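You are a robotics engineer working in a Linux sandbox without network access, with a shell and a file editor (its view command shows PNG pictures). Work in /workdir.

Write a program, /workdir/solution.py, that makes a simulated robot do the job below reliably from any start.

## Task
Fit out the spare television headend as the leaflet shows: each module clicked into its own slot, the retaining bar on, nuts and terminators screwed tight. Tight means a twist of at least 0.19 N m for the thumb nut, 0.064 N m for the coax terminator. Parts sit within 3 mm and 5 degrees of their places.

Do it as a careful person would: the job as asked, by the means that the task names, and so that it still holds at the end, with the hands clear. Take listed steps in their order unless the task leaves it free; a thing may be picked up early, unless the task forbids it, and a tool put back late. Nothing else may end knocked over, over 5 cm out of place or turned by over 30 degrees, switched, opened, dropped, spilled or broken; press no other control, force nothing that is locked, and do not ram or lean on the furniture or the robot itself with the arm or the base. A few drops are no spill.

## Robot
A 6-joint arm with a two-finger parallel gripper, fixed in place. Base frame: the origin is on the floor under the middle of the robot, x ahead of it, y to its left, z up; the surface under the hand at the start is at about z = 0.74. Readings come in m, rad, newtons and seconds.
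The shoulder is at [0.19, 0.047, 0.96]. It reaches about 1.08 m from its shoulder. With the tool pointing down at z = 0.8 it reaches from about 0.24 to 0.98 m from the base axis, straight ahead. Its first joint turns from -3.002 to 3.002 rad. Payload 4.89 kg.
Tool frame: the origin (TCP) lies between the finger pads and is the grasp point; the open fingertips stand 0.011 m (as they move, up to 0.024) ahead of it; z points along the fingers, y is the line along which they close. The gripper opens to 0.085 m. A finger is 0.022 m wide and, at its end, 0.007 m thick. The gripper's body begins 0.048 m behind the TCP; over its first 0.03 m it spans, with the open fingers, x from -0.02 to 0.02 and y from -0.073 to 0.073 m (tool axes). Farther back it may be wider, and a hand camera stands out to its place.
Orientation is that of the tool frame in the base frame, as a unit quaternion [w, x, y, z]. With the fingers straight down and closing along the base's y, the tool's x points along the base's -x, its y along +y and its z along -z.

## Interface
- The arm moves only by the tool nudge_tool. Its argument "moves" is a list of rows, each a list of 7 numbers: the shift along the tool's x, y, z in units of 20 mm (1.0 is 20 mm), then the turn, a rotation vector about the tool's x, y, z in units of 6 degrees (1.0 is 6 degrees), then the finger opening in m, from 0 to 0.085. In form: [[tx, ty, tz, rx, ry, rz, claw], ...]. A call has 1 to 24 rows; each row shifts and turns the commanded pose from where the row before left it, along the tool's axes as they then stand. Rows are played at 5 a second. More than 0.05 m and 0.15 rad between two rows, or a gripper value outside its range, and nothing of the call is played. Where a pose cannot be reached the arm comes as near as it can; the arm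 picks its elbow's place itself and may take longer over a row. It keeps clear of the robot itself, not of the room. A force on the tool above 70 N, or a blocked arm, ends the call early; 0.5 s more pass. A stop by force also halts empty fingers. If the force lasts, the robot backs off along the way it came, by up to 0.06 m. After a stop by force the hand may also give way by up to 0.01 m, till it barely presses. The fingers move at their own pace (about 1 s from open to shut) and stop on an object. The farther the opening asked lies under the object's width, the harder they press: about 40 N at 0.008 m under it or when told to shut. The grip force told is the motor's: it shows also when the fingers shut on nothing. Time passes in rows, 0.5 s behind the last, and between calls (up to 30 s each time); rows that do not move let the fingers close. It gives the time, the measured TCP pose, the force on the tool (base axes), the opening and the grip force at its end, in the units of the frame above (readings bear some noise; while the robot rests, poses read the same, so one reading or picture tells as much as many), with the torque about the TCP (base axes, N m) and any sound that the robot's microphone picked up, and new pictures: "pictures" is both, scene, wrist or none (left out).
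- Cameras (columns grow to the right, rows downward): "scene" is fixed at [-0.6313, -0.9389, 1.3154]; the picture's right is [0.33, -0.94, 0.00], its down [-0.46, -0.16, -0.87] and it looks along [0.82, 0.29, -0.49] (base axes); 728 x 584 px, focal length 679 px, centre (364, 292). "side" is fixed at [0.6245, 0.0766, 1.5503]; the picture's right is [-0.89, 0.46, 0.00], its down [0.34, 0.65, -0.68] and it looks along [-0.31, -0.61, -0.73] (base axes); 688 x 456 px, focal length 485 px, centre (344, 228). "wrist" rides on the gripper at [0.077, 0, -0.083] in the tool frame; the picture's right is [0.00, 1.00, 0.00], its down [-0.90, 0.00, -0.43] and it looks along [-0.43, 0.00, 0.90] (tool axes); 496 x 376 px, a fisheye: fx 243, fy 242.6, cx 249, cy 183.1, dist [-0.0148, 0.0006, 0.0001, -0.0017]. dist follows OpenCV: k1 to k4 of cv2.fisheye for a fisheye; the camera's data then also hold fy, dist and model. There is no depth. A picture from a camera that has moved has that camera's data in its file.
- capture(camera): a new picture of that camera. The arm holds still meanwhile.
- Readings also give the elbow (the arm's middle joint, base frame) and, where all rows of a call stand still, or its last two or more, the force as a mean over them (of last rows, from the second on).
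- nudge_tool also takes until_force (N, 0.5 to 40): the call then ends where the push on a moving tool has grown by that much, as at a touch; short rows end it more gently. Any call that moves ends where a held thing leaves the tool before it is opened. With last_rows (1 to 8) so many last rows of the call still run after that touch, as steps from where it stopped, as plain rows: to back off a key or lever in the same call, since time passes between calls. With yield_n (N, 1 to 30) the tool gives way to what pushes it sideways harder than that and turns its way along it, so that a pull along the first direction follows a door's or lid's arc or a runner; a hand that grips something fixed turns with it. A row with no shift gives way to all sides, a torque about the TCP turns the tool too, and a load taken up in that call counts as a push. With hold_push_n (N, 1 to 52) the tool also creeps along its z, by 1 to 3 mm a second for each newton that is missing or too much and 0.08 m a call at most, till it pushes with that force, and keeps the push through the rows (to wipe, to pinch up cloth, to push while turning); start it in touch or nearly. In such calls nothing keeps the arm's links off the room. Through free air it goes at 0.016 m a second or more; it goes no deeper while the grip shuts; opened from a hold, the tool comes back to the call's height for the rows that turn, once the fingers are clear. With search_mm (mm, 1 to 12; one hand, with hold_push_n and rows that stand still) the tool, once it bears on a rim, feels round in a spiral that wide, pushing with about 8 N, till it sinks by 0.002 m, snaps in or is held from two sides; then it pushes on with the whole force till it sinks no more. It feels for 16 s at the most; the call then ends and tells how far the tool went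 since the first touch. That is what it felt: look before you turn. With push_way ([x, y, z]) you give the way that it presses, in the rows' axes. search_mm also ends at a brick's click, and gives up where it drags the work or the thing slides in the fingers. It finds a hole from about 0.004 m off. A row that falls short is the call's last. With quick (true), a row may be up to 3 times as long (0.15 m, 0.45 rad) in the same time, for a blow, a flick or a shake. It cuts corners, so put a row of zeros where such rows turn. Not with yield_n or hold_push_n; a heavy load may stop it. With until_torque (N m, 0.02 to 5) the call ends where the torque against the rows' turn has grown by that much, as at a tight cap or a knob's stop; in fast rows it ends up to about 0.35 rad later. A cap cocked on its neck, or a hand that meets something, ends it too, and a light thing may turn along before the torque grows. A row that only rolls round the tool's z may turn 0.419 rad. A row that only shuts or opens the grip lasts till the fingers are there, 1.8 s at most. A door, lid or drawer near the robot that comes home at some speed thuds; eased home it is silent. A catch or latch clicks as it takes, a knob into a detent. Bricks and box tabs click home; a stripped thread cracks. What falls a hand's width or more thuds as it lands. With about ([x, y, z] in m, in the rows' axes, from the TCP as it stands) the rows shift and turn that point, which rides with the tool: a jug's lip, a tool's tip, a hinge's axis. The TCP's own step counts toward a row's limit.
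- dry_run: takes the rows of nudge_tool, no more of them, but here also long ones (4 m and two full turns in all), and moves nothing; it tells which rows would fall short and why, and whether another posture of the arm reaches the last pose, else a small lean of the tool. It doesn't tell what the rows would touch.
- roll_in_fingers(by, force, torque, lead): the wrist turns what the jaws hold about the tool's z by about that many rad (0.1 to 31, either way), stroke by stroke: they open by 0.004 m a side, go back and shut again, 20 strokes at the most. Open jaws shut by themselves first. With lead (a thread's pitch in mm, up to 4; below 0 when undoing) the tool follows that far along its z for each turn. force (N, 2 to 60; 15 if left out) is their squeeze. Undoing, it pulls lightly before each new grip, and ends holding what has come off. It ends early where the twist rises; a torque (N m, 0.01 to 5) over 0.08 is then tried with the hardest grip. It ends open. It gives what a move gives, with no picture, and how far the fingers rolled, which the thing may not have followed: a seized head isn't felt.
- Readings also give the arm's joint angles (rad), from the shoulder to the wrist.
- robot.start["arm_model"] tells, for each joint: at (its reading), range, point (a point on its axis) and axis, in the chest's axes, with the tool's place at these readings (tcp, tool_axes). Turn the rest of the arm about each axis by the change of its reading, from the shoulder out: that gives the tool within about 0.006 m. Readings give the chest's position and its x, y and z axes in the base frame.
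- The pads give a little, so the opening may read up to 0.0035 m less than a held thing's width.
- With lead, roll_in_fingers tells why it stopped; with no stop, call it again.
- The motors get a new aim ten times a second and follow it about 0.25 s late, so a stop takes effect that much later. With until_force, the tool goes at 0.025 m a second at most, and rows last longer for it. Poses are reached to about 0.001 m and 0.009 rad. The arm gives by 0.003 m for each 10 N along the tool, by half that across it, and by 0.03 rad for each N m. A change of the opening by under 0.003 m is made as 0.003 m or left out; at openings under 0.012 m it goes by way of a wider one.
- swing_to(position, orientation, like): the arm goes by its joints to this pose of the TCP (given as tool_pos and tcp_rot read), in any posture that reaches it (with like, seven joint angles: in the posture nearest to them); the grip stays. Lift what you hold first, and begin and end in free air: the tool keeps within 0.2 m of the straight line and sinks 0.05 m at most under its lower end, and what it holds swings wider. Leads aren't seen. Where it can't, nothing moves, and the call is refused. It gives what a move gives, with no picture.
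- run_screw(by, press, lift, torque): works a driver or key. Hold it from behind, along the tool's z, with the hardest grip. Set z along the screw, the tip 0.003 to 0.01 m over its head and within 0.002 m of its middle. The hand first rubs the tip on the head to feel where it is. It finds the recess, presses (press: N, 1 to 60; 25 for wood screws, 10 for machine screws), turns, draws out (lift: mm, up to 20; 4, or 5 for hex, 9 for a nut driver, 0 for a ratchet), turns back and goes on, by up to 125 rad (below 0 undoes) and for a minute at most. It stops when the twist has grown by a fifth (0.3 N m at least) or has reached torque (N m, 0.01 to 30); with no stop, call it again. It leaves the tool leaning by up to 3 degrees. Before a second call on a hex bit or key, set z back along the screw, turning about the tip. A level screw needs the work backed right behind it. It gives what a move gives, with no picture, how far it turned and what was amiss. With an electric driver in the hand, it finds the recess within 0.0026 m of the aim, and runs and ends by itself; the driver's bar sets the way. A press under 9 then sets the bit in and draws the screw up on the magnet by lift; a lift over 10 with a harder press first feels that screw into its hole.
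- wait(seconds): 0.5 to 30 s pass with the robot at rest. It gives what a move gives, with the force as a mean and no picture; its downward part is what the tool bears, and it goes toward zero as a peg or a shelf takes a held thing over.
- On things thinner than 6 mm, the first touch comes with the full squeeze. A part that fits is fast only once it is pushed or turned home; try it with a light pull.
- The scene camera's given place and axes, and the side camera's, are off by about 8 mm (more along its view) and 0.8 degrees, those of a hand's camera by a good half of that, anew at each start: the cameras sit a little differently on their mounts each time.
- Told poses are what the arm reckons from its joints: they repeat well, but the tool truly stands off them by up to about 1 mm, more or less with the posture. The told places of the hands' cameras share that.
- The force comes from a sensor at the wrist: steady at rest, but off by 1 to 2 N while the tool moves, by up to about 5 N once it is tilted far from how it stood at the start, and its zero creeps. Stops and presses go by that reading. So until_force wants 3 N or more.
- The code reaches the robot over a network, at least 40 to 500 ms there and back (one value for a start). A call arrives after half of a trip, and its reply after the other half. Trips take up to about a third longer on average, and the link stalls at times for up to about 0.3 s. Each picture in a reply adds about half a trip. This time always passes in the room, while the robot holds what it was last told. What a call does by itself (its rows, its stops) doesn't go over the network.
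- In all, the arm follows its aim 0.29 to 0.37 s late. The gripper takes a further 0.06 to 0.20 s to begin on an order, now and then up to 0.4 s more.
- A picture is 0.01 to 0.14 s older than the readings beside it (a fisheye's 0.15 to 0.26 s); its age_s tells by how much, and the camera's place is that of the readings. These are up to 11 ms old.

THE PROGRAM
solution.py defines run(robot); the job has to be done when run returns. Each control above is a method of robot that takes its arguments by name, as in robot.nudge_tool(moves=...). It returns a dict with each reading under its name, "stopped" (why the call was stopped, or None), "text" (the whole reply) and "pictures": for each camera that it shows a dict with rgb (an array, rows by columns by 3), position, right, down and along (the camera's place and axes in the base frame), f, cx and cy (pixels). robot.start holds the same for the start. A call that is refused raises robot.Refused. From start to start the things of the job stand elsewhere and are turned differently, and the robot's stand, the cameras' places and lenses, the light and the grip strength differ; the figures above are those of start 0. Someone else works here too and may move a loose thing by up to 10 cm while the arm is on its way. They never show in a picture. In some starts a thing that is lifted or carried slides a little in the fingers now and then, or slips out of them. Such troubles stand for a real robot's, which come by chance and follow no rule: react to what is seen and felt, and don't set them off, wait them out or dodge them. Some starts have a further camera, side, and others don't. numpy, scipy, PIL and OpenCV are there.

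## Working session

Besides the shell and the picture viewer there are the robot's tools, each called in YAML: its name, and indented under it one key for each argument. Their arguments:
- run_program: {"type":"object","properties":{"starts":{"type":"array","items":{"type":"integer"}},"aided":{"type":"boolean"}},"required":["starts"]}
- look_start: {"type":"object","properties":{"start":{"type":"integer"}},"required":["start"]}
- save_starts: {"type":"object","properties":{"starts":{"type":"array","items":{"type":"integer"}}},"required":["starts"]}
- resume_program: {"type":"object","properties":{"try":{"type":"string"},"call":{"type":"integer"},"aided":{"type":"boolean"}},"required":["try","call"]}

Start 0 reads:
time: 0.0
tool_pos: [0.374, -0.4763, 1.0731]
tcp_rot: [0.0, 0.0, 1.0, -0.001]
contact_force: [0.0, 0.0, 0.0]
moment: [0.0, 0.0, 0.0]
opening: 0.0851
grip_force: 0.0
joint angles: [-1.225, 0.159, 0.0, 1.578, 1.738, 1.571, -1.225]
elbow: [0.0888, -0.0609, 1.3802]
chest position: [-0.0, -0.0, 0.9599]
chest axes: [[1.0, 0.0002, 0.0], [-0.0002, 1.0, 0.0], [0.0, 0.0, 1.0]]
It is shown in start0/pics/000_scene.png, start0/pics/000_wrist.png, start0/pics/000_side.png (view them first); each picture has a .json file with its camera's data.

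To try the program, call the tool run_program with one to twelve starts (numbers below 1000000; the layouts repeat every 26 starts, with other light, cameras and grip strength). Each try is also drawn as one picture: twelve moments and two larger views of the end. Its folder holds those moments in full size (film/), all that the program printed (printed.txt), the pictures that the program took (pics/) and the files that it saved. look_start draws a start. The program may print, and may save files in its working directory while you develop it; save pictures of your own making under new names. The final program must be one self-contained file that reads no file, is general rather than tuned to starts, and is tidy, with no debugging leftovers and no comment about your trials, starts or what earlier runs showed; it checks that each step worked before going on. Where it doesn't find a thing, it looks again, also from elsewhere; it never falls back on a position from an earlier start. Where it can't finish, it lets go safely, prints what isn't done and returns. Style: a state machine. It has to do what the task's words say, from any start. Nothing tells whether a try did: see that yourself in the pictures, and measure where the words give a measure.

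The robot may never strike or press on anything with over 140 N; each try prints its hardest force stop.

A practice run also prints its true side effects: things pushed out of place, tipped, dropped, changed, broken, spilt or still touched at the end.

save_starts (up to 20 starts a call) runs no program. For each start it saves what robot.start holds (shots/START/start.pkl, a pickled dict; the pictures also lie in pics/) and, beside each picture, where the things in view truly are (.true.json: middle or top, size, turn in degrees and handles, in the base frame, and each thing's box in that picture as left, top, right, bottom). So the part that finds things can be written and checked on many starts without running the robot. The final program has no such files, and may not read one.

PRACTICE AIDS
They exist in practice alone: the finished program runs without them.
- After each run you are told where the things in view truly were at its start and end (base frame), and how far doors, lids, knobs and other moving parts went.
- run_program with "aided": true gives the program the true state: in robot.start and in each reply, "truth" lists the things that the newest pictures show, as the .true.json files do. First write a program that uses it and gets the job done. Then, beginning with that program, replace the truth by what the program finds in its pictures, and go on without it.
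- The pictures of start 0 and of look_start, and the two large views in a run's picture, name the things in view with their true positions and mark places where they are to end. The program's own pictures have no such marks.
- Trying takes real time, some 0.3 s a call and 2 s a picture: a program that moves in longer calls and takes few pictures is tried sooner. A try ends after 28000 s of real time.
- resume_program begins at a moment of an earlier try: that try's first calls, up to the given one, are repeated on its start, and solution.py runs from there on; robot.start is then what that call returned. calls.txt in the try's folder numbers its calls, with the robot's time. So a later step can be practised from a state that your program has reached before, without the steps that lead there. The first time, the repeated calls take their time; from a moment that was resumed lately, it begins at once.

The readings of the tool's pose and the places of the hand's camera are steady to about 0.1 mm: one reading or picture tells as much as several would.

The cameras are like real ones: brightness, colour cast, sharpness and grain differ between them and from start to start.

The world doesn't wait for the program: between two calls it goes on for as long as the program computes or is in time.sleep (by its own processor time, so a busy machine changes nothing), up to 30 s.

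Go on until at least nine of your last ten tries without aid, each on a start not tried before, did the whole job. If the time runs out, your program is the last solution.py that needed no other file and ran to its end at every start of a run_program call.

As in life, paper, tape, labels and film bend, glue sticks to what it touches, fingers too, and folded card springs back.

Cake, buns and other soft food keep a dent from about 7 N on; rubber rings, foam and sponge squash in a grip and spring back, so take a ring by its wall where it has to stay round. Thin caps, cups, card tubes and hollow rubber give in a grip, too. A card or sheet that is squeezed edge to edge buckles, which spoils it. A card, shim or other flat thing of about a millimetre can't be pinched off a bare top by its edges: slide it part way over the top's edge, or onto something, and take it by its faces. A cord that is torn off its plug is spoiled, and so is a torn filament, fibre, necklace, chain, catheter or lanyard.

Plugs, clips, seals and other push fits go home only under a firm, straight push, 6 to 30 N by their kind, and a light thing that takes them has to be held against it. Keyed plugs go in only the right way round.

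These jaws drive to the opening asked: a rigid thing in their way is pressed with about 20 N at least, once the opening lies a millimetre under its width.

```bash
cd /workdir && ls -laR . | head -50 && cat start0/pics/*.json && nproc && python3 -c "import cv2, numpy, scipy; print(cv2.__version__, numpy.__version__, scipy.__version__)"
```

```text
.:
total 16
drwxr-xr-x  4 agent agent 4096 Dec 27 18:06 .
drwxr-xr-x 22 root  root  4096 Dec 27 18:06 ..
drwxr-xr-x  2 agent agent 4096 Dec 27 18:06 pics
drwxr-xr-x  3 agent agent 4096 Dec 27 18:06 start0

./pics:
total 8
drwxr-xr-x 2 agent agent 4096 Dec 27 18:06 .
drwxr-xr-x 4 agent agent 4096 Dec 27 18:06 ..

./start0:
total 12
drwxr-xr-x 3 agent agent 4096 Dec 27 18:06 .
drwxr-xr-x 4 agent agent 4096 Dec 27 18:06 ..
drwxr-xr-x 2 agent agent 4096 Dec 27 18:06 pics

./start0/pics:
total 1460
drwxr-xr-x 2 agent agent   4096 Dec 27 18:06 .
drwxr-xr-x 3 agent agent   4096 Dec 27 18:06 ..
-rw-r--r-- 1 agent agent    198 Jan  1  1970 000_scene.json
-rw-r--r-- 1 agent agent 695192 Jan  1  1970 000_scene.png
-rw-r--r-- 1 agent agent    197 Jan  1  1970 000_side.json
-rw-r--r-- 1 agent agent 472851 Jan  1  1970 000_side.png
-rw-r--r-- 1 agent agent    275 Jan  1  1970 000_wrist.json
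-rw-r--r-- 1 agent agent 300788 Jan  1  1970 000_wrist.png
{"position": [-0.6313, -0.9389, 1.3154], "right": [0.331, -0.9436, 0.0], "down": [-0.4591, -0.161, -0.8737], "along": [0.8244, 0.2892, -0.4865], "f": 678.7, "cx": 364.0, "cy": 292.0, "age_s": 0.121}{"position": [0.6245, 0.0766, 1.5503], "right": [-0.8884, 0.459, 0.0], "down": [0.3359, 0.6502, -0.6815], "along": [-0.3128, -0.6055, -0.7318], "f": 485.4, "cx": 344.0, "cy": 228.0, "age_s": 0.128}{"position": [0.2975, -0.4768, 1.1553], "right": [-0.0014, 1.0, -0.0022], "down": [0.9022, 0.0022, 0.4313], "along": [0.4313, -0.0014, -0.9022], "f": 243.0, "cx": 249.0, "cy": 183.1, "fy": 242.6, "dist": [-0.0148, 0.0006, 0.0001, -0.0017], "model": "fisheye", "age_s": 0.198}2
4.12.0 2.3.5 1.16.1
```

View /workdir/start0/pics/000_scene.png

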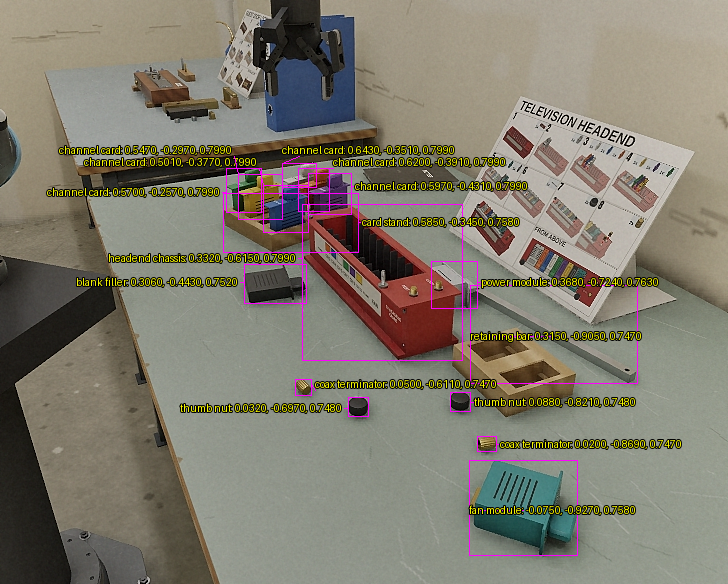

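View /workdir/start0/pics/000_wrist.png

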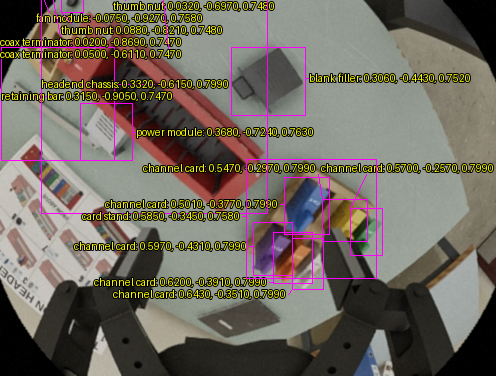

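View /workdir/start0/pics/000_side.png

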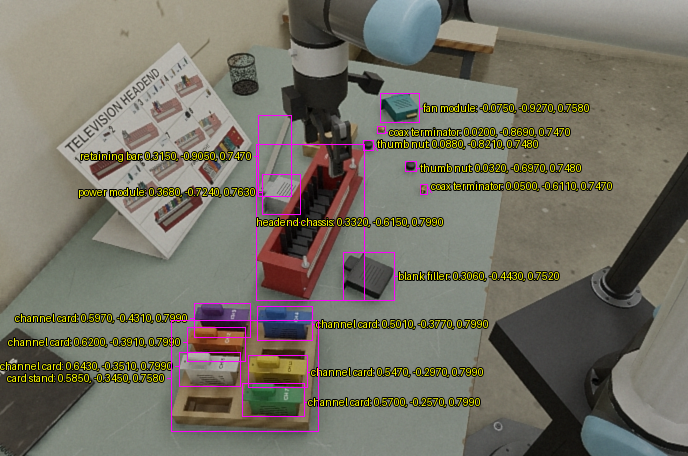

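save_starts:
  starts: [0,1,2,3,4,5,6,7,8,9,10,11,12]

```text
shots/0: start.pkl, pics/000_scene.true.json, pics/000_wrist.true.json, pics/000_side.true.json
shots/1: start.pkl, pics/000_scene.true.json, pics/000_wrist.true.json, pics/000_side.true.json
shots/2: start.pkl, pics/000_scene.true.json, pics/000_wrist.true.json, pics/000_side.true.json
shots/3: start.pkl, pics/000_scene.true.json, pics/000_wrist.true.json, pics/000_side.true.json
shots/4: start.pkl, pics/000_scene.true.json, pics/000_wrist.true.json, pics/000_side.true.json
shots/5: start.pkl, pics/000_scene.true.json, pics/000_wrist.true.json, pics/000_side.true.json
shots/6: start.pkl, pics/000_scene.true.json, pics/000_wrist.true.json, pics/000_side.true.json
shots/7: start.pkl, pics/000_scene.true.json, pics/000_wrist.true.json, pics/000_side.true.json
shots/8: start.pkl, pics/000_scene.true.json, pics/000_wrist.true.json, pics/000_side.true.json
shots/9: start.pkl, pics/000_scene.true.json, pics/000_wrist.true.json, pics/000_side.true.json
shots/10: start.pkl, pics/000_scene.true.json, pics/000_wrist.true.json, pics/000_side.true.json
shots/11: start.pkl, pics/000_scene.true.json, pics/000_wrist.true.json, pics/000_side.true.json
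shots/12: start.pkl, pics/000_scene.true.json, pics/000_wrist.true.json, pics/000_side.true.json
```

look_start:
  start: 1

```text
time: 0.0
tool_pos: [0.1356, -0.5052, 1.0966]
tcp_rot: [-0.001, -0.001, 1.0, -0.001]
contact_force: [0.0, 0.0, 0.0]
moment: [0.0, 0.0, 0.0]
opening: 0.0853
grip_force: 0.1
joint angles: [-1.688, 0.007, 0.0, 1.682, 1.693, 1.571, -1.689]
elbow: [0.0671, -0.004, 1.385]
chest position: [-0.0001, 0.0, 0.9601]
chest axes: [[1.0, 0.0002, 0.0], [-0.0002, 1.0, 0.0], [0.0, 0.0, 1.0]]
pictures: runs/002_start1/pics/000_scene.png, runs/002_start1/pics/000_wrist.png, runs/002_start1/pics/000_side.png
```

save_starts:
  starts: [13,14,15,16,17,18,19,20,21,22,23,24,25]

```text
shots/13: start.pkl, pics/000_scene.true.json, pics/000_wrist.true.json, pics/000_side.true.json
shots/14: start.pkl, pics/000_scene.true.json, pics/000_wrist.true.json, pics/000_side.true.json
shots/15: start.pkl, pics/000_scene.true.json, pics/000_wrist.true.json, pics/000_side.true.json
shots/16: start.pkl, pics/000_scene.true.json, pics/000_wrist.true.json, pics/000_side.true.json
shots/17: start.pkl, pics/000_scene.true.json, pics/000_wrist.true.json, pics/000_side.true.json
shots/18: start.pkl, pics/000_scene.true.json, pics/000_wrist.true.json, pics/000_side.true.json
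shots/19: start.pkl, pics/000_scene.true.json, pics/000_wrist.true.json, pics/000_side.true.json
shots/20: start.pkl, pics/000_scene.true.json, pics/000_wrist.true.json, pics/000_side.true.json
shots/21: start.pkl, pics/000_scene.true.json, pics/000_wrist.true.json, pics/000_side.true.json
shots/22: start.pkl, pics/000_scene.true.json, pics/000_wrist.true.json, pics/000_side.true.json
shots/23: start.pkl, pics/000_scene.true.json, pics/000_wrist.true.json, pics/000_side.true.json
shots/24: start.pkl, pics/000_scene.true.json, pics/000_wrist.true.json, pics/000_side.true.json
shots/25: start.pkl, pics/000_scene.true.json, pics/000_wrist.true.json, pics/000_side.true.json
```

```bash
cd /workdir && ls -R shots/0 runs && cat shots/0/pics/000_scene.true.json && python3 -c "
import pickle
d=pickle.load(open('shots/0/start.pkl','rb'))
for k,v in d.items():
    if k!='pictures': print(k,v)
    else:
        for c,p in v.items(): print(c,{a:(b if a!='rgb' else b.shape) for a,b in p.items()})
"
```

```text
runs:
002_start1

runs/002_start1:
pics

runs/002_start1/pics:
000_scene.json
000_scene.png
000_side.json
000_side.png
000_wrist.json
000_wrist.png

shots/0:
pics
start.pkl

shots/0/pics:
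000_scene.json
000_scene.png
000_scene.true.json
000_side.json
000_side.png
000_side.true.json
000_wrist.json
000_wrist.png
000_wrist.true.json
{"time_s": 0.0, "things": [{"name": "retaining bar", "centre": [0.315, -0.905, 0.747], "size": [0.319, 0.015, 0.014], "yaw": 55.0, "tilt": 0, "foot_top_z": [0.74, 0.754], "box": [470, 285, 637, 383]}, {"name": "power module", "centre": [0.368, -0.724, 0.763], "size": [0.047, 0.092, 0.107], "yaw": 132.0, "tilt": 89, "foot_top_z": [0.738, 0.788], "box": [431, 261, 477, 308]}, {"name": "fan module", "centre": [-0.075, -0.927, 0.758], "size": [0.037, 0.092, 0.107], "yaw": 84.0, "tilt": 89, "foot_top_z": [0.738, 0.778], "box": [469, 460, 577, 555]}, {"name": "channel card", "centre": [0.62, -0.391, 0.799], "size": [0.025, 0.092, 0.107], "yaw": -120.0, "tilt": 0, "foot_top_z": [0.746, 0.853], "box": [298, 168, 329, 211]}, {"name": "channel card", "centre": [0.501, -0.377, 0.799], "size": [0.025, 0.092, 0.107], "yaw": -120.0, "tilt": 0, "foot_top_z": [0.746, 0.853], "box": [263, 185, 308, 232]}, {"name": "channel card", "centre": [0.643, -0.351, 0.799], "size": [0.025, 0.092, 0.107], "yaw": -120.0, "tilt": 0, "foot_top_z": [0.746, 0.853], "box": [282, 163, 316, 187]}, {"name": "channel card", "centre": [0.57, -0.257, 0.799], "size": [0.025, 0.092, 0.107], "yaw": -120.0, "tilt": 0, "foot_top_z": [0.746, 0.853], "box": [226, 168, 261, 212]}, {"name": "channel card", "centre": [0.597, -0.431, 0.799], "size": [0.025, 0.092, 0.107], "yaw": -120.0, "tilt": 0, "foot_top_z": [0.746, 0.853], "box": [308, 173, 351, 214]}, {"name": "channel card", "centre": [0.547, -0.297, 0.799], "size": [0.025, 0.092, 0.107], "yaw": -120.0, "tilt": 0, "foot_top_z": [0.746, 0.853], "box": [238, 174, 282, 219]}, {"name": "blank filler", "centre": [0.306, -0.443, 0.752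], "size": [0.025, 0.092, 0.099], "yaw": 125.0, "tilt": 89, "foot_top_z": [0.738, 0.766], "box": [244, 264, 306, 303]}, {"name": "thumb nut", "centre": [0.032, -0.697, 0.748], "size": [0.026, 0.026, 0.017], "yaw": -93.0, "tilt": 0, "foot_top_z": [0.74, 0.757], "box": [348, 397, 368, 416]}, {"name": "thumb nut", "centre": [0.088, -0.821, 0.748], "size": [0.026, 0.026, 0.017], "yaw": 84.0, "tilt": 0, "foot_top_z": [0.74, 0.757], "box": [450, 392, 470, 411]}, {"name": "coax terminator", "centre": [0.02, -0.869, 0.747], "size": [0.015, 0.015, 0.02], "yaw": -56.0, "tilt": 90, "foot_top_z": [0.74, 0.755], "box": [477, 436, 496, 451]}, {"name": "coax terminator", "centre": [0.05, -0.611, 0.747], "size": [0.015, 0.015, 0.02], "yaw": -128.0, "tilt": 90, "foot_top_z": [0.74, 0.755], "box": [295, 379, 311, 395]}, {"name": "headend chassis", "centre": [0.332, -0.615, 0.799], "size": [0.38, 0.104, 0.119], "yaw": -135.0, "tilt": 0, "foot_top_z": [0.74, 0.859], "box": [302, 204, 462, 360]}, {"name": "card stand", "centre": [0.585, -0.345, 0.758], "size": [0.18, 0.22, 0.036], "yaw": -120.0, "tilt": 0, "foot_top_z": [0.74, 0.776], "box": [223, 193, 358, 252]}]}stopped None
text time: 0.0
tool_pos: [0.374, -0.4763, 1.0731]
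tcp_rot: [0.0, 0.0, 1.0, -0.001]
contact_force: [0.0, 0.0, 0.0]
moment: [0.0, 0.0, 0.0]
opening: 0.0851
grip_force: 0.0
joint angles: [-1.225, 0.159, 0.0, 1.578, 1.738, 1.571, -1.225]
elbow: [0.0888, -0.0609, 1.3802]
chest position: [-0.0, -0.0, 0.9599]
chest axes: [[1.0, 0.0002, 0.0], [-0.0002, 1.0, 0.0], [0.0, 0.0, 1.0]]
time 0.0
tool_pos [0.374, -0.4763, 1.0731]
tcp_rot [0.0, 0.0, 1.0, -0.001]
contact_force [0.0, 0.0, 0.0]
moment [0.0, 0.0, 0.0]
opening 0.0851
grip_force 0.0
joint angles [-1.225, 0.159, 0.0, 1.578, 1.738, 1.571, -1.225]
elbow [0.0888, -0.0609, 1.3802]
chest position [-0.0, -0.0, 0.9599]
chest axes [[1.0, 0.0002, 0.0], [-0.0002, 1.0, 0.0], [0.0, 0.0, 1.0]]
scene {'position': array([-0.6313, -0.9389,  1.3154]), 'right': array([ 0.331 , -0.9436,  0.    ]), 'down': array([-0.4591, -0.161 , -0.8737]), 'along': array([ 0.8244,  0.2892, -0.4865]), 'f': 678.7, 'cx': 364.0, 'cy': 292.0, 'age_s': 0.121, 'rgb': (584, 728, 3)}
wrist {'position': array([ 0.2975, -0.4768,  1.1553]), 'right': array([-0.0014,  1.    , -0.0022]), 'down': array([0.9022, 0.0022, 0.4313]), 'along': array([ 0.4313, -0.0014, -0.9022]), 'f': 243.0, 'cx': 249.0, 'cy': 183.1, 'fy': 242.6, 'dist': array([-0.0148,  0.0006,  0.0001, -0.0017]), 'model': 'fisheye', 'age_s': 0.198, 'rgb': (376, 496, 3)}
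side {'position': array([0.6245, 0.0766, 1.5503]), 'right': array([-0.8884,  0.459 ,  0.    ]), 'down': array([ 0.3359,  0.6502, -0.6815]), 'along': array([-0.3128, -0.6055, -0.7318]), 'f': 485.4, 'cx': 344.0, 'cy': 228.0, 'age_s': 0.128, 'rgb': (456, 688, 3)}
arm_model {'at': [-1.22557, 0.159, 0.0, 1.57778, 1.7387, 1.57062, -1.22609], 'range': [[-2.96706, 2.96706], [-1.65806, 1.95477], [0.0, 0.0], [0.03491, 2.86234], [-1.15192, 4.76475], [-2.96706, 2.96706], [-3.05433, 3.05433]], 'point': [[0.06, 0.0, 0.0], [0.1899, 0.0467, 0.0], [0.1899, 0.0467, 0.0], [0.0894, -0.061, 0.4196], [0.2202, -0.4248, 0.3549], [0.3397, -0.3818, 0.3549], [0.3736, -0.4761, 0.2551]], 'axis': [[0.0, 0.0, 1.0], [0.941, 0.3383, 0.0], [0.0, 0.0, 0.0], [0.941, 0.3383, 0.0], [-0.941, -0.3383, 0.0], [-0.3383, 0.941, -0.002], [0.0008, -0.0019, -1.0]], 'slides': [False, False, False, False, False, False, False], 'tcp': [0.3737, -0.4764, 0.1131], 'tool_axes': [[-1.0, -0.0004, -0.0008], [-0.0004, 1.0, -0.0019], [0.0008, -0.0019, -1.0]]}
```

View /workdir/runs/002_start1/pics/000_scene.png

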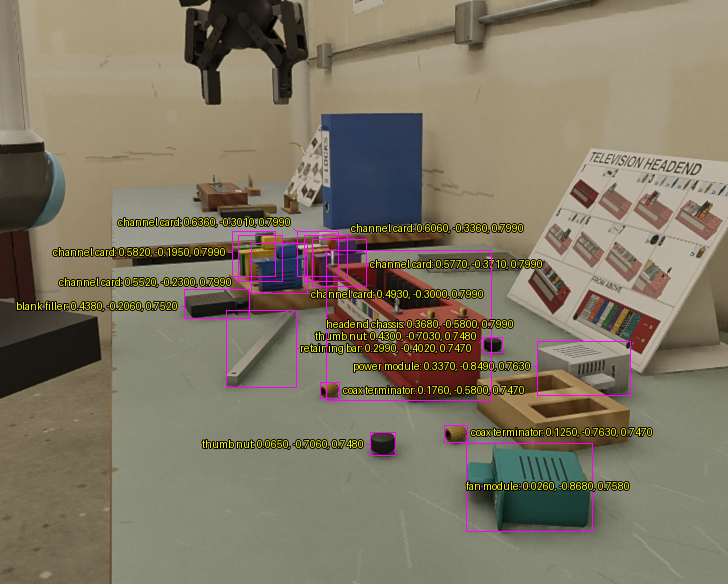

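View /workdir/runs/002_start1/pics/000_side.png

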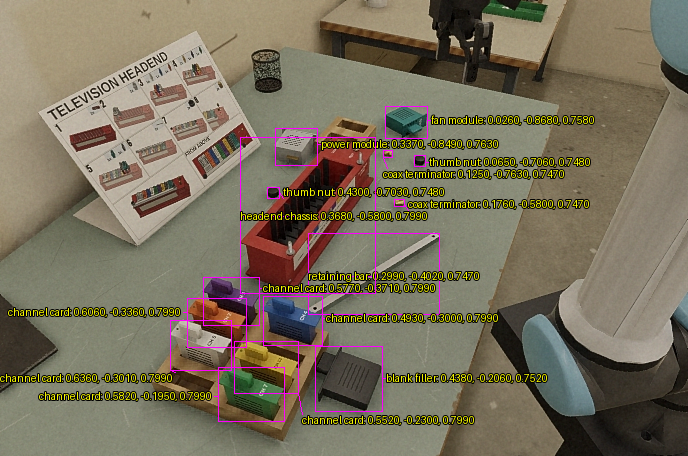

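```bash
cd /workdir && mkdir -p dev && cat > dev/mont.py <<'E'
import pickle, numpy as np, cv2, sys
def load(s): return pickle.load(open(f'/workdir/shots/{s}/start.pkl','rb'))
for cam in ['scene','side','wrist']:
    for k in range(0,26,9):
        ims=[]
        for s in range(k,k+9):
            if s<26:
                im=load(s)['pictures'][cam]['rgb'][:,:,::-1].copy()
                cv2.putText(im,str(s),(10,30),0,1,(0,0,255),2)
            else: im=np.zeros_like(ims[0])
            ims.append(im)
        h=max(i.shape[0] for i in ims); w=max(i.shape[1] for i in ims)
        ims=[cv2.copyMakeBorder(i,0,h-i.shape[0],0,w-i.shape[1],0) for i in ims]
        cv2.imwrite(f'/workdir/dev/m_{cam}_{k}.png',np.vstack([np.hstack(ims[i:i+3]) for i in (0,3,6)]))
for s in range(26):
    d=load(s)
    print(s,d['tool_pos'],{c:(p['rgb'].shape[:2],np.round(p['position'],2).tolist(),p['f']) for c,p in d['pictures'].items()})
E
python3 dev/mont.py
```

```text
0 [0.374, -0.4763, 1.0731] {'scene': ((584, 728), [-0.63, -0.94, 1.32], 678.7), 'wrist': ((376, 496), [0.3, -0.48, 1.16], 243.0), 'side': ((456, 688), [0.62, 0.08, 1.55], 485.4)}
1 [0.1356, -0.5052, 1.0966] {'scene': ((584, 728), [-0.58, -1.02, 1.09], 770.8), 'wrist': ((376, 496), [0.06, -0.5, 1.18], 243.0), 'side': ((456, 688), [0.6, 0.22, 1.5], 524.5)}
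2 [0.4555, -0.4344, 1.1118] {'scene': ((584, 728), [-0.47, -0.83, 1.14], 661.5), 'wrist': ((376, 496), [0.38, -0.43, 1.19], 243.0), 'side': ((456, 688), [-0.55, -0.8, 1.79], 582.9)}
3 [0.4714, 0.3735, 1.0908] {'scene': ((584, 728), [0.93, -0.42, 1.19], 665.2), 'wrist': ((376, 496), [0.39, 0.37, 1.17], 243.0), 'side': ((456, 688), [-0.26, 0.69, 1.47], 553.6)}
4 [0.5467, -0.1377, 1.0956] {'scene': ((584, 728), [0.84, 0.22, 1.23], 599.5), 'wrist': ((376, 496), [0.47, -0.14, 1.18], 243.0), 'side': ((456, 688), [-0.46, -0.89, 1.43], 501.0)}
5 [0.5222, -0.0887, 1.017] {'scene': ((584, 728), [0.31, -1.15, 1.3], 641.0), 'wrist': ((376, 496), [0.45, -0.09, 1.1], 243.0), 'side': ((456, 688), [0.15, 0.48, 1.42], 598.3)}
6 [0.276, -0.3983, 1.0985] {'scene': ((584, 728), [-0.58, -0.96, 1.33], 649.1), 'wrist': ((376, 496), [0.2, -0.4, 1.18], 243.0), 'side': ((456, 688), [0.77, -0.13, 1.61], 494.0)}
7 [0.5809, -0.0504, 1.0234] {'scene': ((584, 728), [0.85, 0.37, 1.18], 720.3), 'wrist': ((376, 496), [0.51, -0.05, 1.11], 243.0), 'side': ((456, 688), [-0.27, -0.87, 1.6], 452.5)}
8 [0.3643, 0.3397, 1.0408] {'scene': ((584, 728), [0.22, -0.92, 1.37], 802.3), 'wrist': ((376, 496), [0.29, 0.34, 1.12], 243.0), 'side': ((456, 688), [0.39, 1.01, 1.56], 530.5)}
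9 [0.402, 0.4896, 1.0567] {'scene': ((584, 728), [0.04, -0.57, 1.13], 634.4), 'wrist': ((376, 496), [0.32, 0.49, 1.14], 243.0), 'side': ((456, 688), [0.18, 0.96, 1.43], 580.0)}
10 [0.4694, -0.0294, 1.024] {'scene': ((584, 728), [0.07, 0.66, 1.32], 744.0), 'wrist': ((376, 496), [0.39, -0.03, 1.11], 243.0), 'side': ((456, 688), [-0.19, 0.83, 2.21], 626.4)}
11 [0.4882, 0.2425, 1.1188] {'scene': ((584, 728), [0.55, -0.57, 1.24], 543.6), 'wrist': ((376, 496), [0.41, 0.24, 1.2], 243.0), 'side': ((456, 688), [-0.02, 0.94, 1.56], 466.5)}
12 [0.3956, -0.3435, 1.0934] {'scene': ((584, 728), [0.42, -1.2, 1.14], 646.4), 'wrist': ((376, 496), [0.32, -0.34, 1.18], 243.0), 'side': ((456, 688), [0.13, -1.23, 1.7], 592.2)}
13 [0.558, -0.1352, 1.0228] {'scene': ((584, 728), [-0.59, -0.96, 1.28], 663.9), 'wrist': ((376, 496), [0.48, -0.14, 1.11], 243.0), 'side': ((456, 688), [-0.65, -0.87, 1.88], 626.4)}
14 [0.6088, -0.1007, 1.0795] {'scene': ((584, 728), [0.26, -0.98, 1.31], 611.3), 'wrist': ((376, 496), [0.53, -0.1, 1.16], 243.0), 'side': ((456, 688), [0.4, 0.67, 1.44], 534.4)}
15 [0.2558, 0.4838, 1.0716] {'scene': ((584, 728), [0.72, -0.63, 1.29], 635.9), 'wrist': ((376, 496), [0.18, 0.48, 1.15], 243.0), 'side': ((456, 688), [0.66, -0.63, 1.91], 624.2)}
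16 [0.6264, -0.1478, 1.0319] {'scene': ((584, 728), [-0.61, -0.99, 1.23], 708.8), 'wrist': ((376, 496), [0.55, -0.15, 1.11], 243.0), 'side': ((456, 688), [-1.12, -0.91, 1.97], 626.4)}
17 [0.1539, -0.5392, 1.1022] {'scene': ((584, 728), [-0.82, -0.9, 1.16], 802.3), 'wrist': ((376, 496), [0.08, -0.54, 1.18], 243.0), 'side': ((456, 688), [0.53, 0.16, 1.46], 604.1)}
18 [0.1675, -0.5352, 1.0252] {'scene': ((584, 728), [-0.4, -1.22, 1.16], 708.2), 'wrist': ((376, 496), [0.09, -0.53, 1.11], 243.0), 'side': ((456, 688), [0.37, 0.26, 1.41], 626.4)}
19 [0.5917, -0.0176, 1.0726] {'scene': ((584, 728), [0.92, 0.31, 1.11], 802.3), 'wrist': ((376, 496), [0.51, -0.02, 1.15], 243.0), 'side': ((456, 688), [-0.44, -0.88, 1.99], 578.1)}
20 [0.4111, 0.2864, 1.0857] {'scene': ((584, 728), [0.32, -0.97, 1.09], 666.9), 'wrist': ((376, 496), [0.34, 0.29, 1.17], 243.0), 'side': ((456, 688), [-0.18, -0.87, 1.59], 626.4)}
21 [0.5575, 0.0524, 1.0628] {'scene': ((584, 728), [-0.77, -0.91, 1.46], 802.3), 'wrist': ((376, 496), [0.48, 0.05, 1.15], 243.0), 'side': ((456, 688), [0.76, 0.16, 1.64], 477.2)}
22 [0.458, -0.4557, 1.0588] {'scene': ((584, 728), [-0.42, -1.19, 1.09], 659.7), 'wrist': ((376, 496), [0.38, -0.46, 1.14], 243.0), 'side': ((456, 688), [-0.26, -0.87, 1.67], 454.6)}
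23 [0.4096, -0.4699, 1.0223] {'scene': ((584, 728), [-0.56, -0.9, 1.17], 611.1), 'wrist': ((376, 496), [0.33, -0.47, 1.1], 243.0), 'side': ((456, 688), [0.77, 0.11, 1.44], 534.2)}
24 [0.2074, -0.3991, 1.048] {'scene': ((584, 728), [-0.57, -0.76, 1.13], 621.7), 'wrist': ((376, 496), [0.13, -0.4, 1.13], 243.0), 'side': ((456, 688), [0.96, 0.29, 1.48], 487.1)}
25 [0.4189, 0.3616, 1.054] {'scene': ((584, 728), [0.07, -0.9, 1.13], 582.7), 'wrist': ((376, 496), [0.34, 0.36, 1.14], 243.0), 'side': ((456, 688), [0.49, -0.83, 1.63], 448.5)}
```

View /workdir/dev/m_side_0.png

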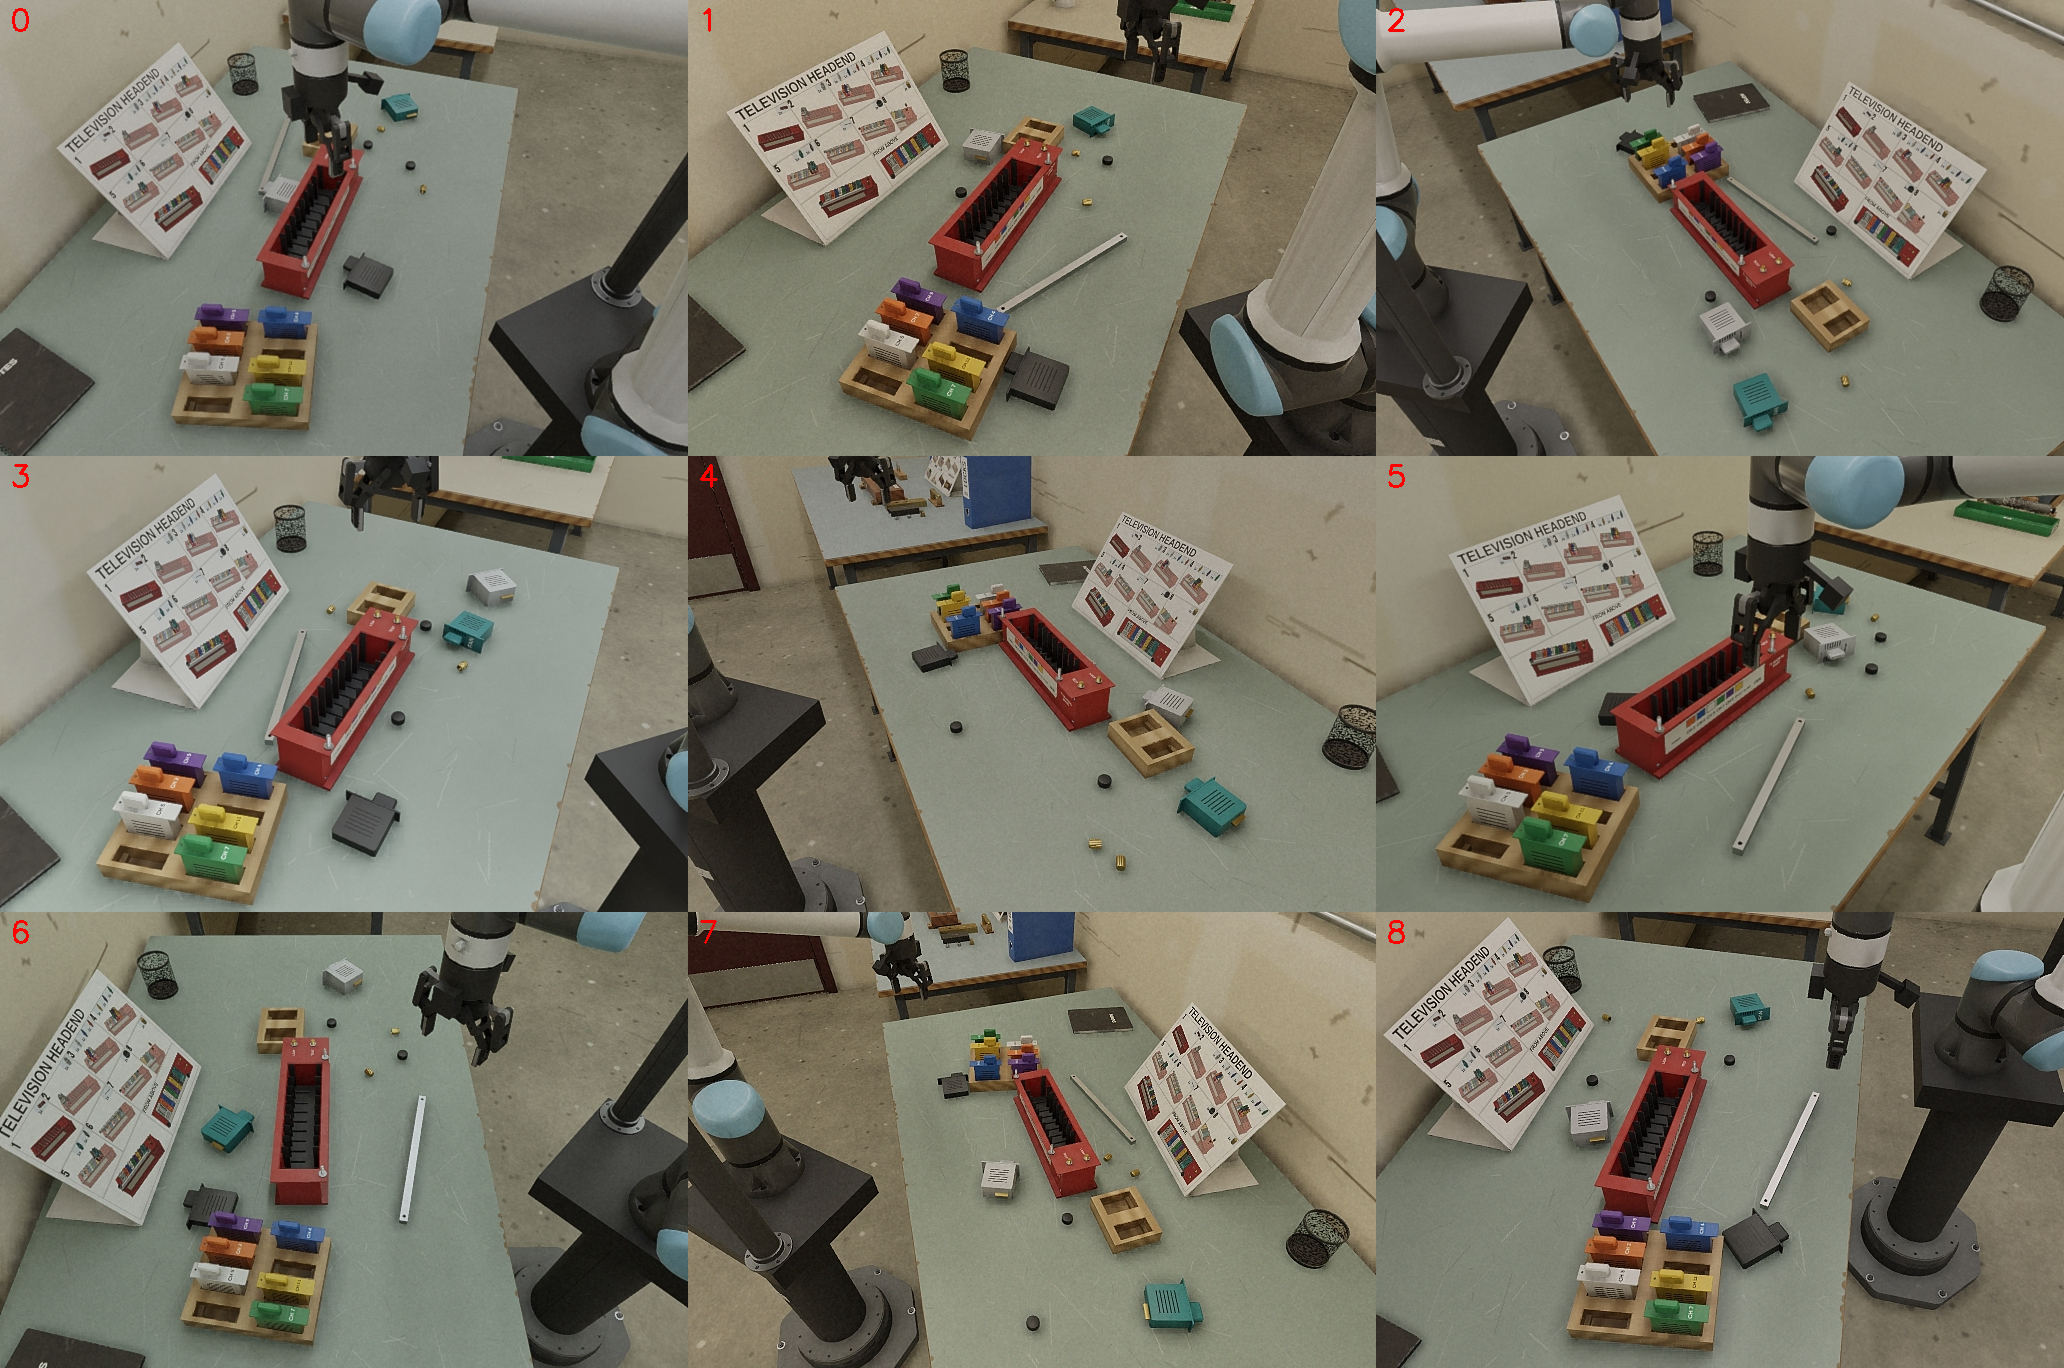

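View /workdir/dev/m_scene_9.png

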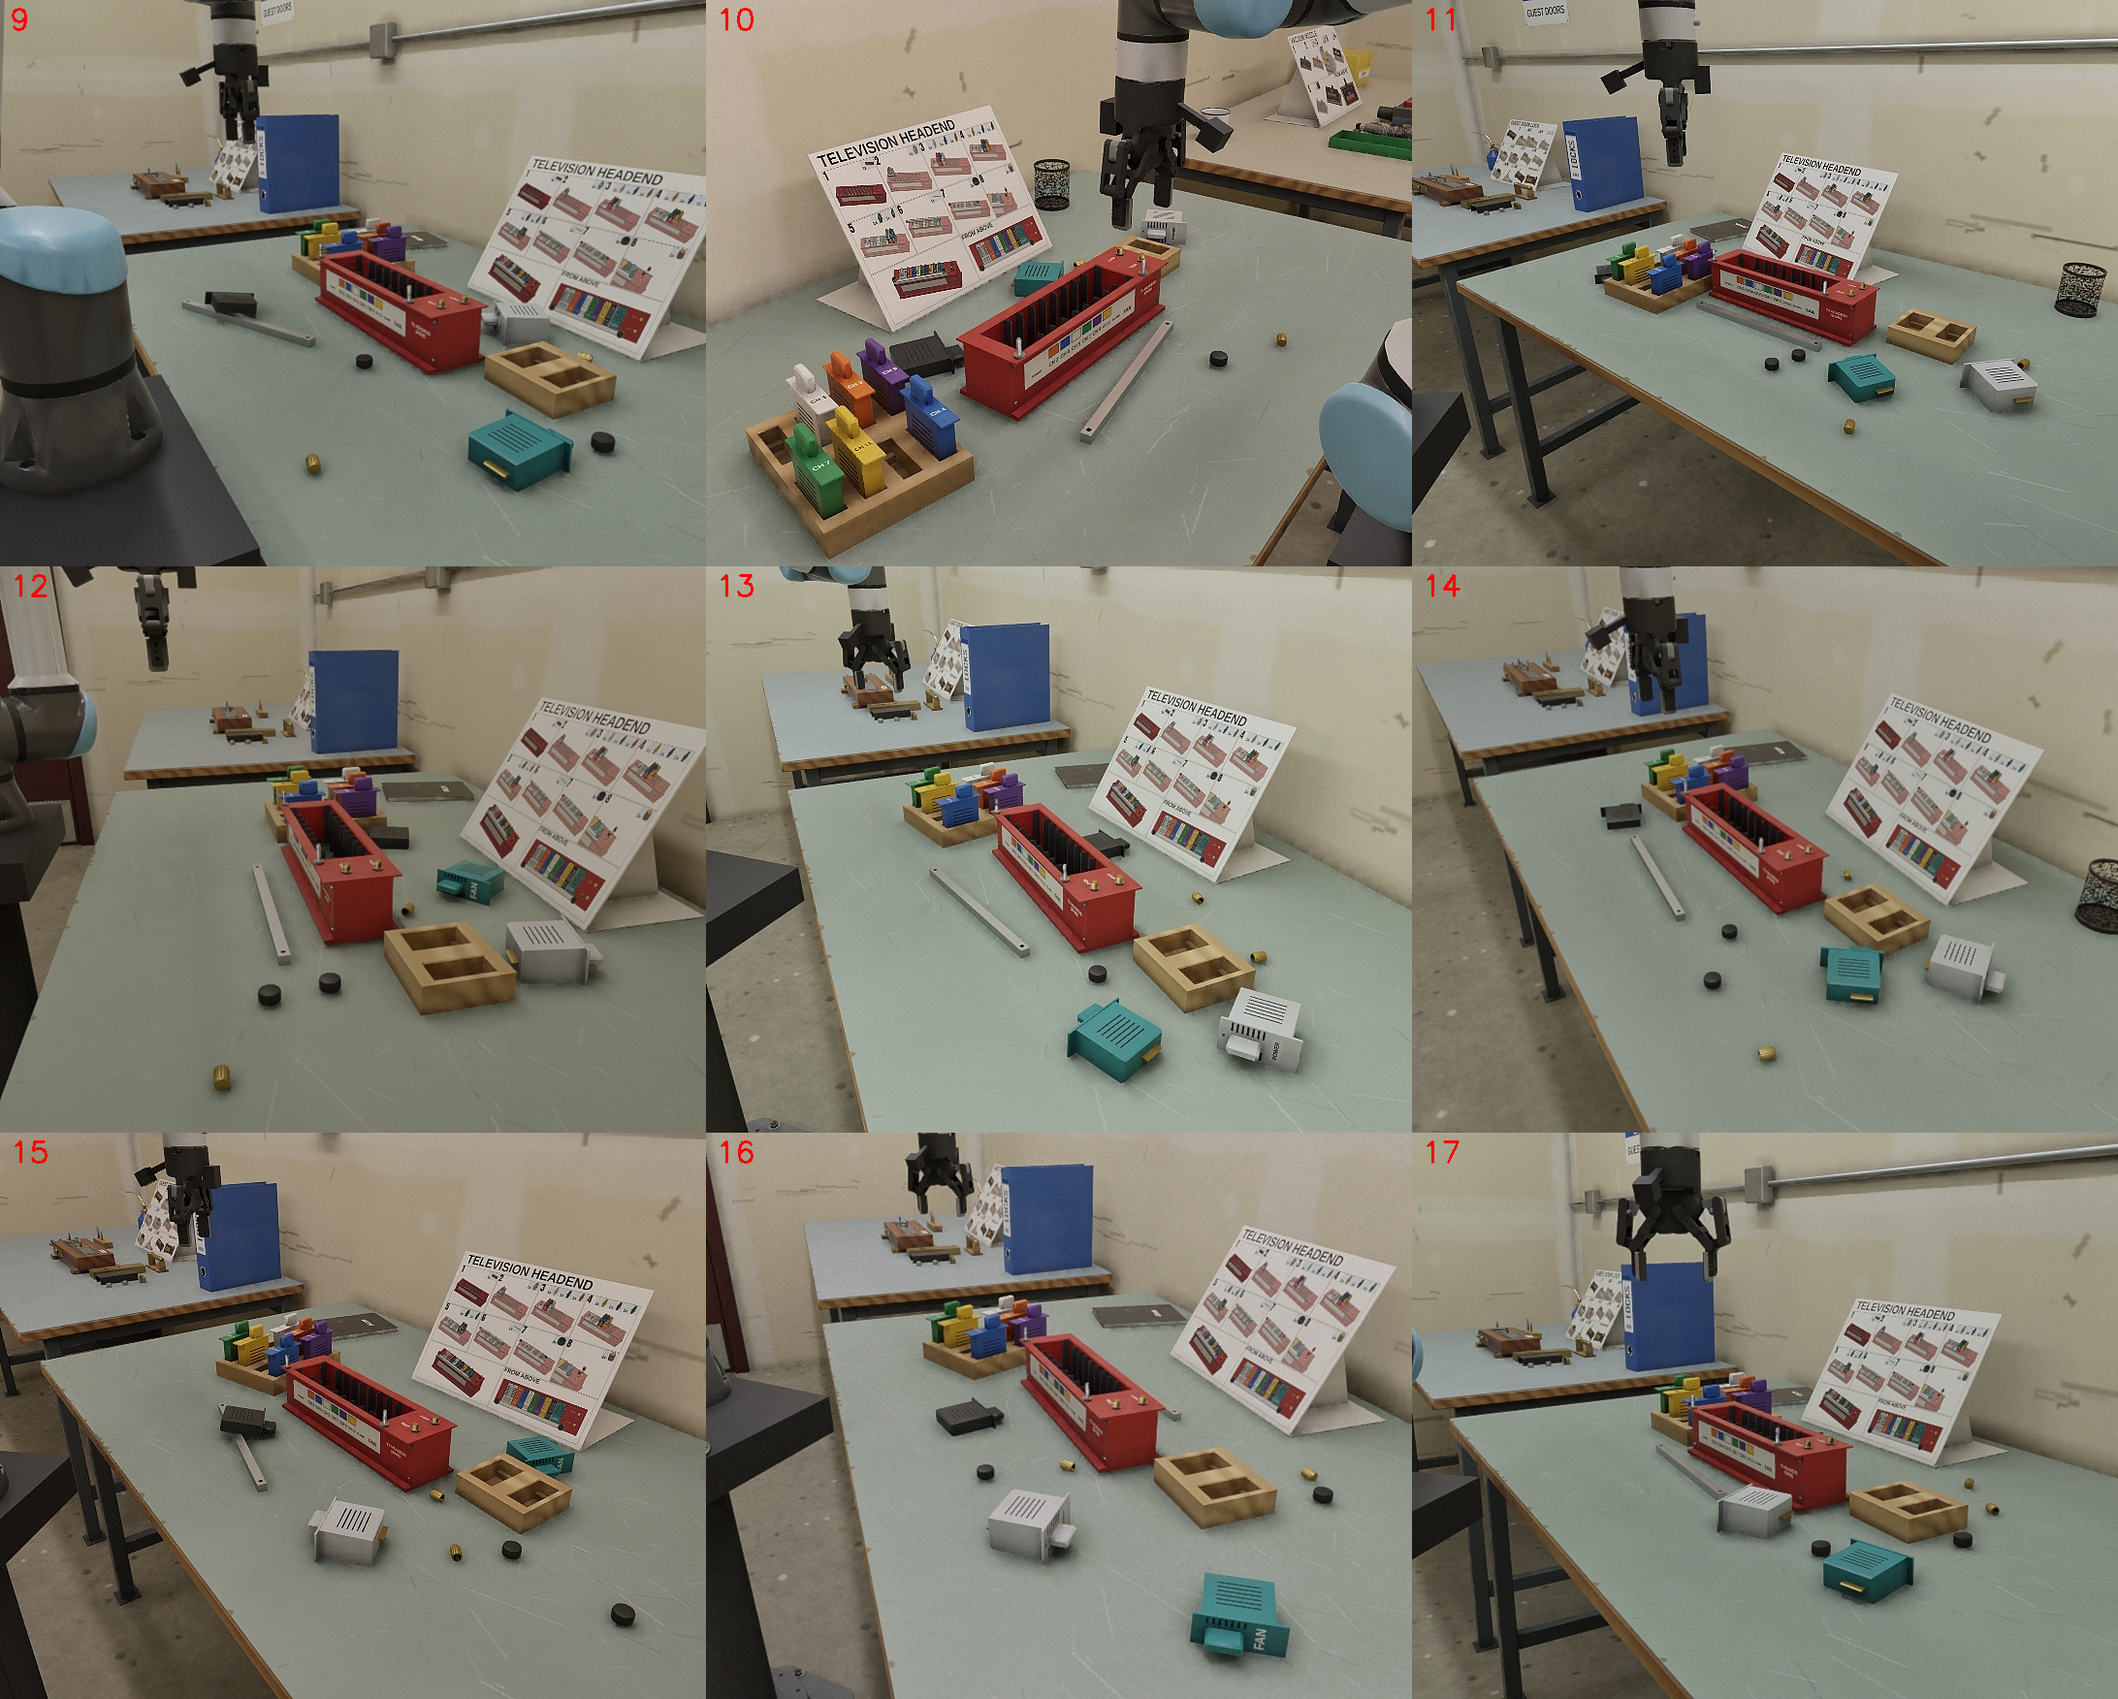

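```bash
cd /workdir && cat > dev/truth.py <<'E'
import json, numpy as np, pickle
def truth(s):
    out=[]
    for c in ['scene','side','wrist']:
        for t in json.load(open(f'/workdir/shots/{s}/pics/000_{c}.true.json'))['things']:
            if not any(o['name']==t['name'] and np.allclose(o['centre'],t['centre'],atol=.002) for o in out): out.append(t)
    return out
if __name__=='__main__':
  for s in range(26):
    T=truth(s)
    ch=[t for t in T if t['name']=='headend chassis'][0]
    a=np.radians(ch['yaw']); R=np.array([[np.cos(a),-np.sin(a)],[np.sin(a),np.cos(a)]]); c=np.array(ch['centre'][:2])
    print(s,'chassis',ch['centre'],ch['yaw'],'robot in ch',np.round(R.T@(-c),2), len(T))
    o=''
    for t in sorted(T,key=lambda t:t['name']):
        if t['name'] in('channel card','headend chassis'): continue
        p=R.T@(np.array(t['centre'][:2])-c)
        o+=f" {t['name'][:4]}({p[0]:.2f},{p[1]:.2f},{t['centre'][2]:.3f}|{(t['yaw']-ch['yaw']+180)%360-180:.0f},{t['tilt']}|r{np.hypot(*t['centre'][:2]):.2f})"
    print(o)
E
python3 dev/truth.py
```

```text
0 chassis [0.332, -0.615, 0.799] -135.0 robot in ch [-0.2  -0.67] 16
 blan(-0.10,-0.14,0.752|-100,89|r0.54) card(-0.37,-0.01,0.758|15,0|r0.68) coax(0.40,-0.04,0.747|79,90|r0.87) coax(0.20,-0.20,0.747|7,90|r0.61) fan (0.51,-0.07,0.758|-141,89|r0.93) powe(0.05,0.10,0.763|-93,89|r0.81) reta(0.22,0.19,0.747|-170,0|r0.96) thum(0.27,-0.15,0.748|42,0|r0.70) thum(0.32,-0.03,0.748|-141,0|r0.83)
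1 chassis [0.368, -0.58, 0.799] -135.0 robot in ch [-0.15 -0.67] 15
 blan(-0.31,-0.21,0.752|-86,89|r0.48) coax(0.30,-0.04,0.747|101,90|r0.77) coax(0.14,-0.14,0.747|114,90|r0.61) fan (0.45,-0.04,0.758|67,89|r0.87) powe(0.21,0.17,0.763|-174,89|r0.91) reta(-0.08,-0.17,0.747|154,0|r0.50) thum(0.30,-0.13,0.748|-5,0|r0.71) thum(0.04,0.13,0.748|-93,0|r0.82)
2 chassis [0.403, -0.615, 0.799] -135.0 robot in ch [-0.15 -0.72] 16
 blan(-0.49,-0.01,0.752|25,89|r0.79) card(-0.32,0.05,0.758|-1,0|r0.79) coax(0.43,-0.00,0.747|-28,90|r0.92) coax(0.25,0.17,0.747|26,90|r0.97) fan (0.38,-0.17,0.758|169,89|r0.76) powe(0.21,-0.14,0.763|178,89|r0.68) reta(-0.05,0.17,0.747|-171,0|r0.89) thum(0.10,0.25,0.748|-90,0|r1.00) thum(0.11,-0.12,0.748|-39,0|r0.66)
3 chassis [0.438, 0.438, 0.799] -45.0 robot in ch [-0.   -0.62] 16
 blan(-0.21,-0.13,0.752|179,89|r0.54) coax(0.25,0.18,0.747|179,90|r0.84) coax(0.20,-0.15,0.747|-19,90|r0.51) fan (0.30,-0.13,0.758|-12,89|r0.57) modu(0.30,0.07,0.758|0,0|r0.75) powe(0.48,-0.13,0.763|-134,89|r0.69) reta(0.00,0.14,0.747|-161,0|r0.76) thum(0.00,-0.09,0.748|-155,0|r0.53) thum(0.29,-0.04,0.748|-157,0|r0.65)Traceback (most recent call last):
  File "/workdir/dev/truth.py", line 11, in <module>
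    ch=[t for t in T if t['name']=='headend chassis'][0]
       ~~~~~~~~~~~~~~~~~~~~~~~~~~~~~~~~~~~~~~~~~~~~~~^^^
IndexError: list index out of range
```

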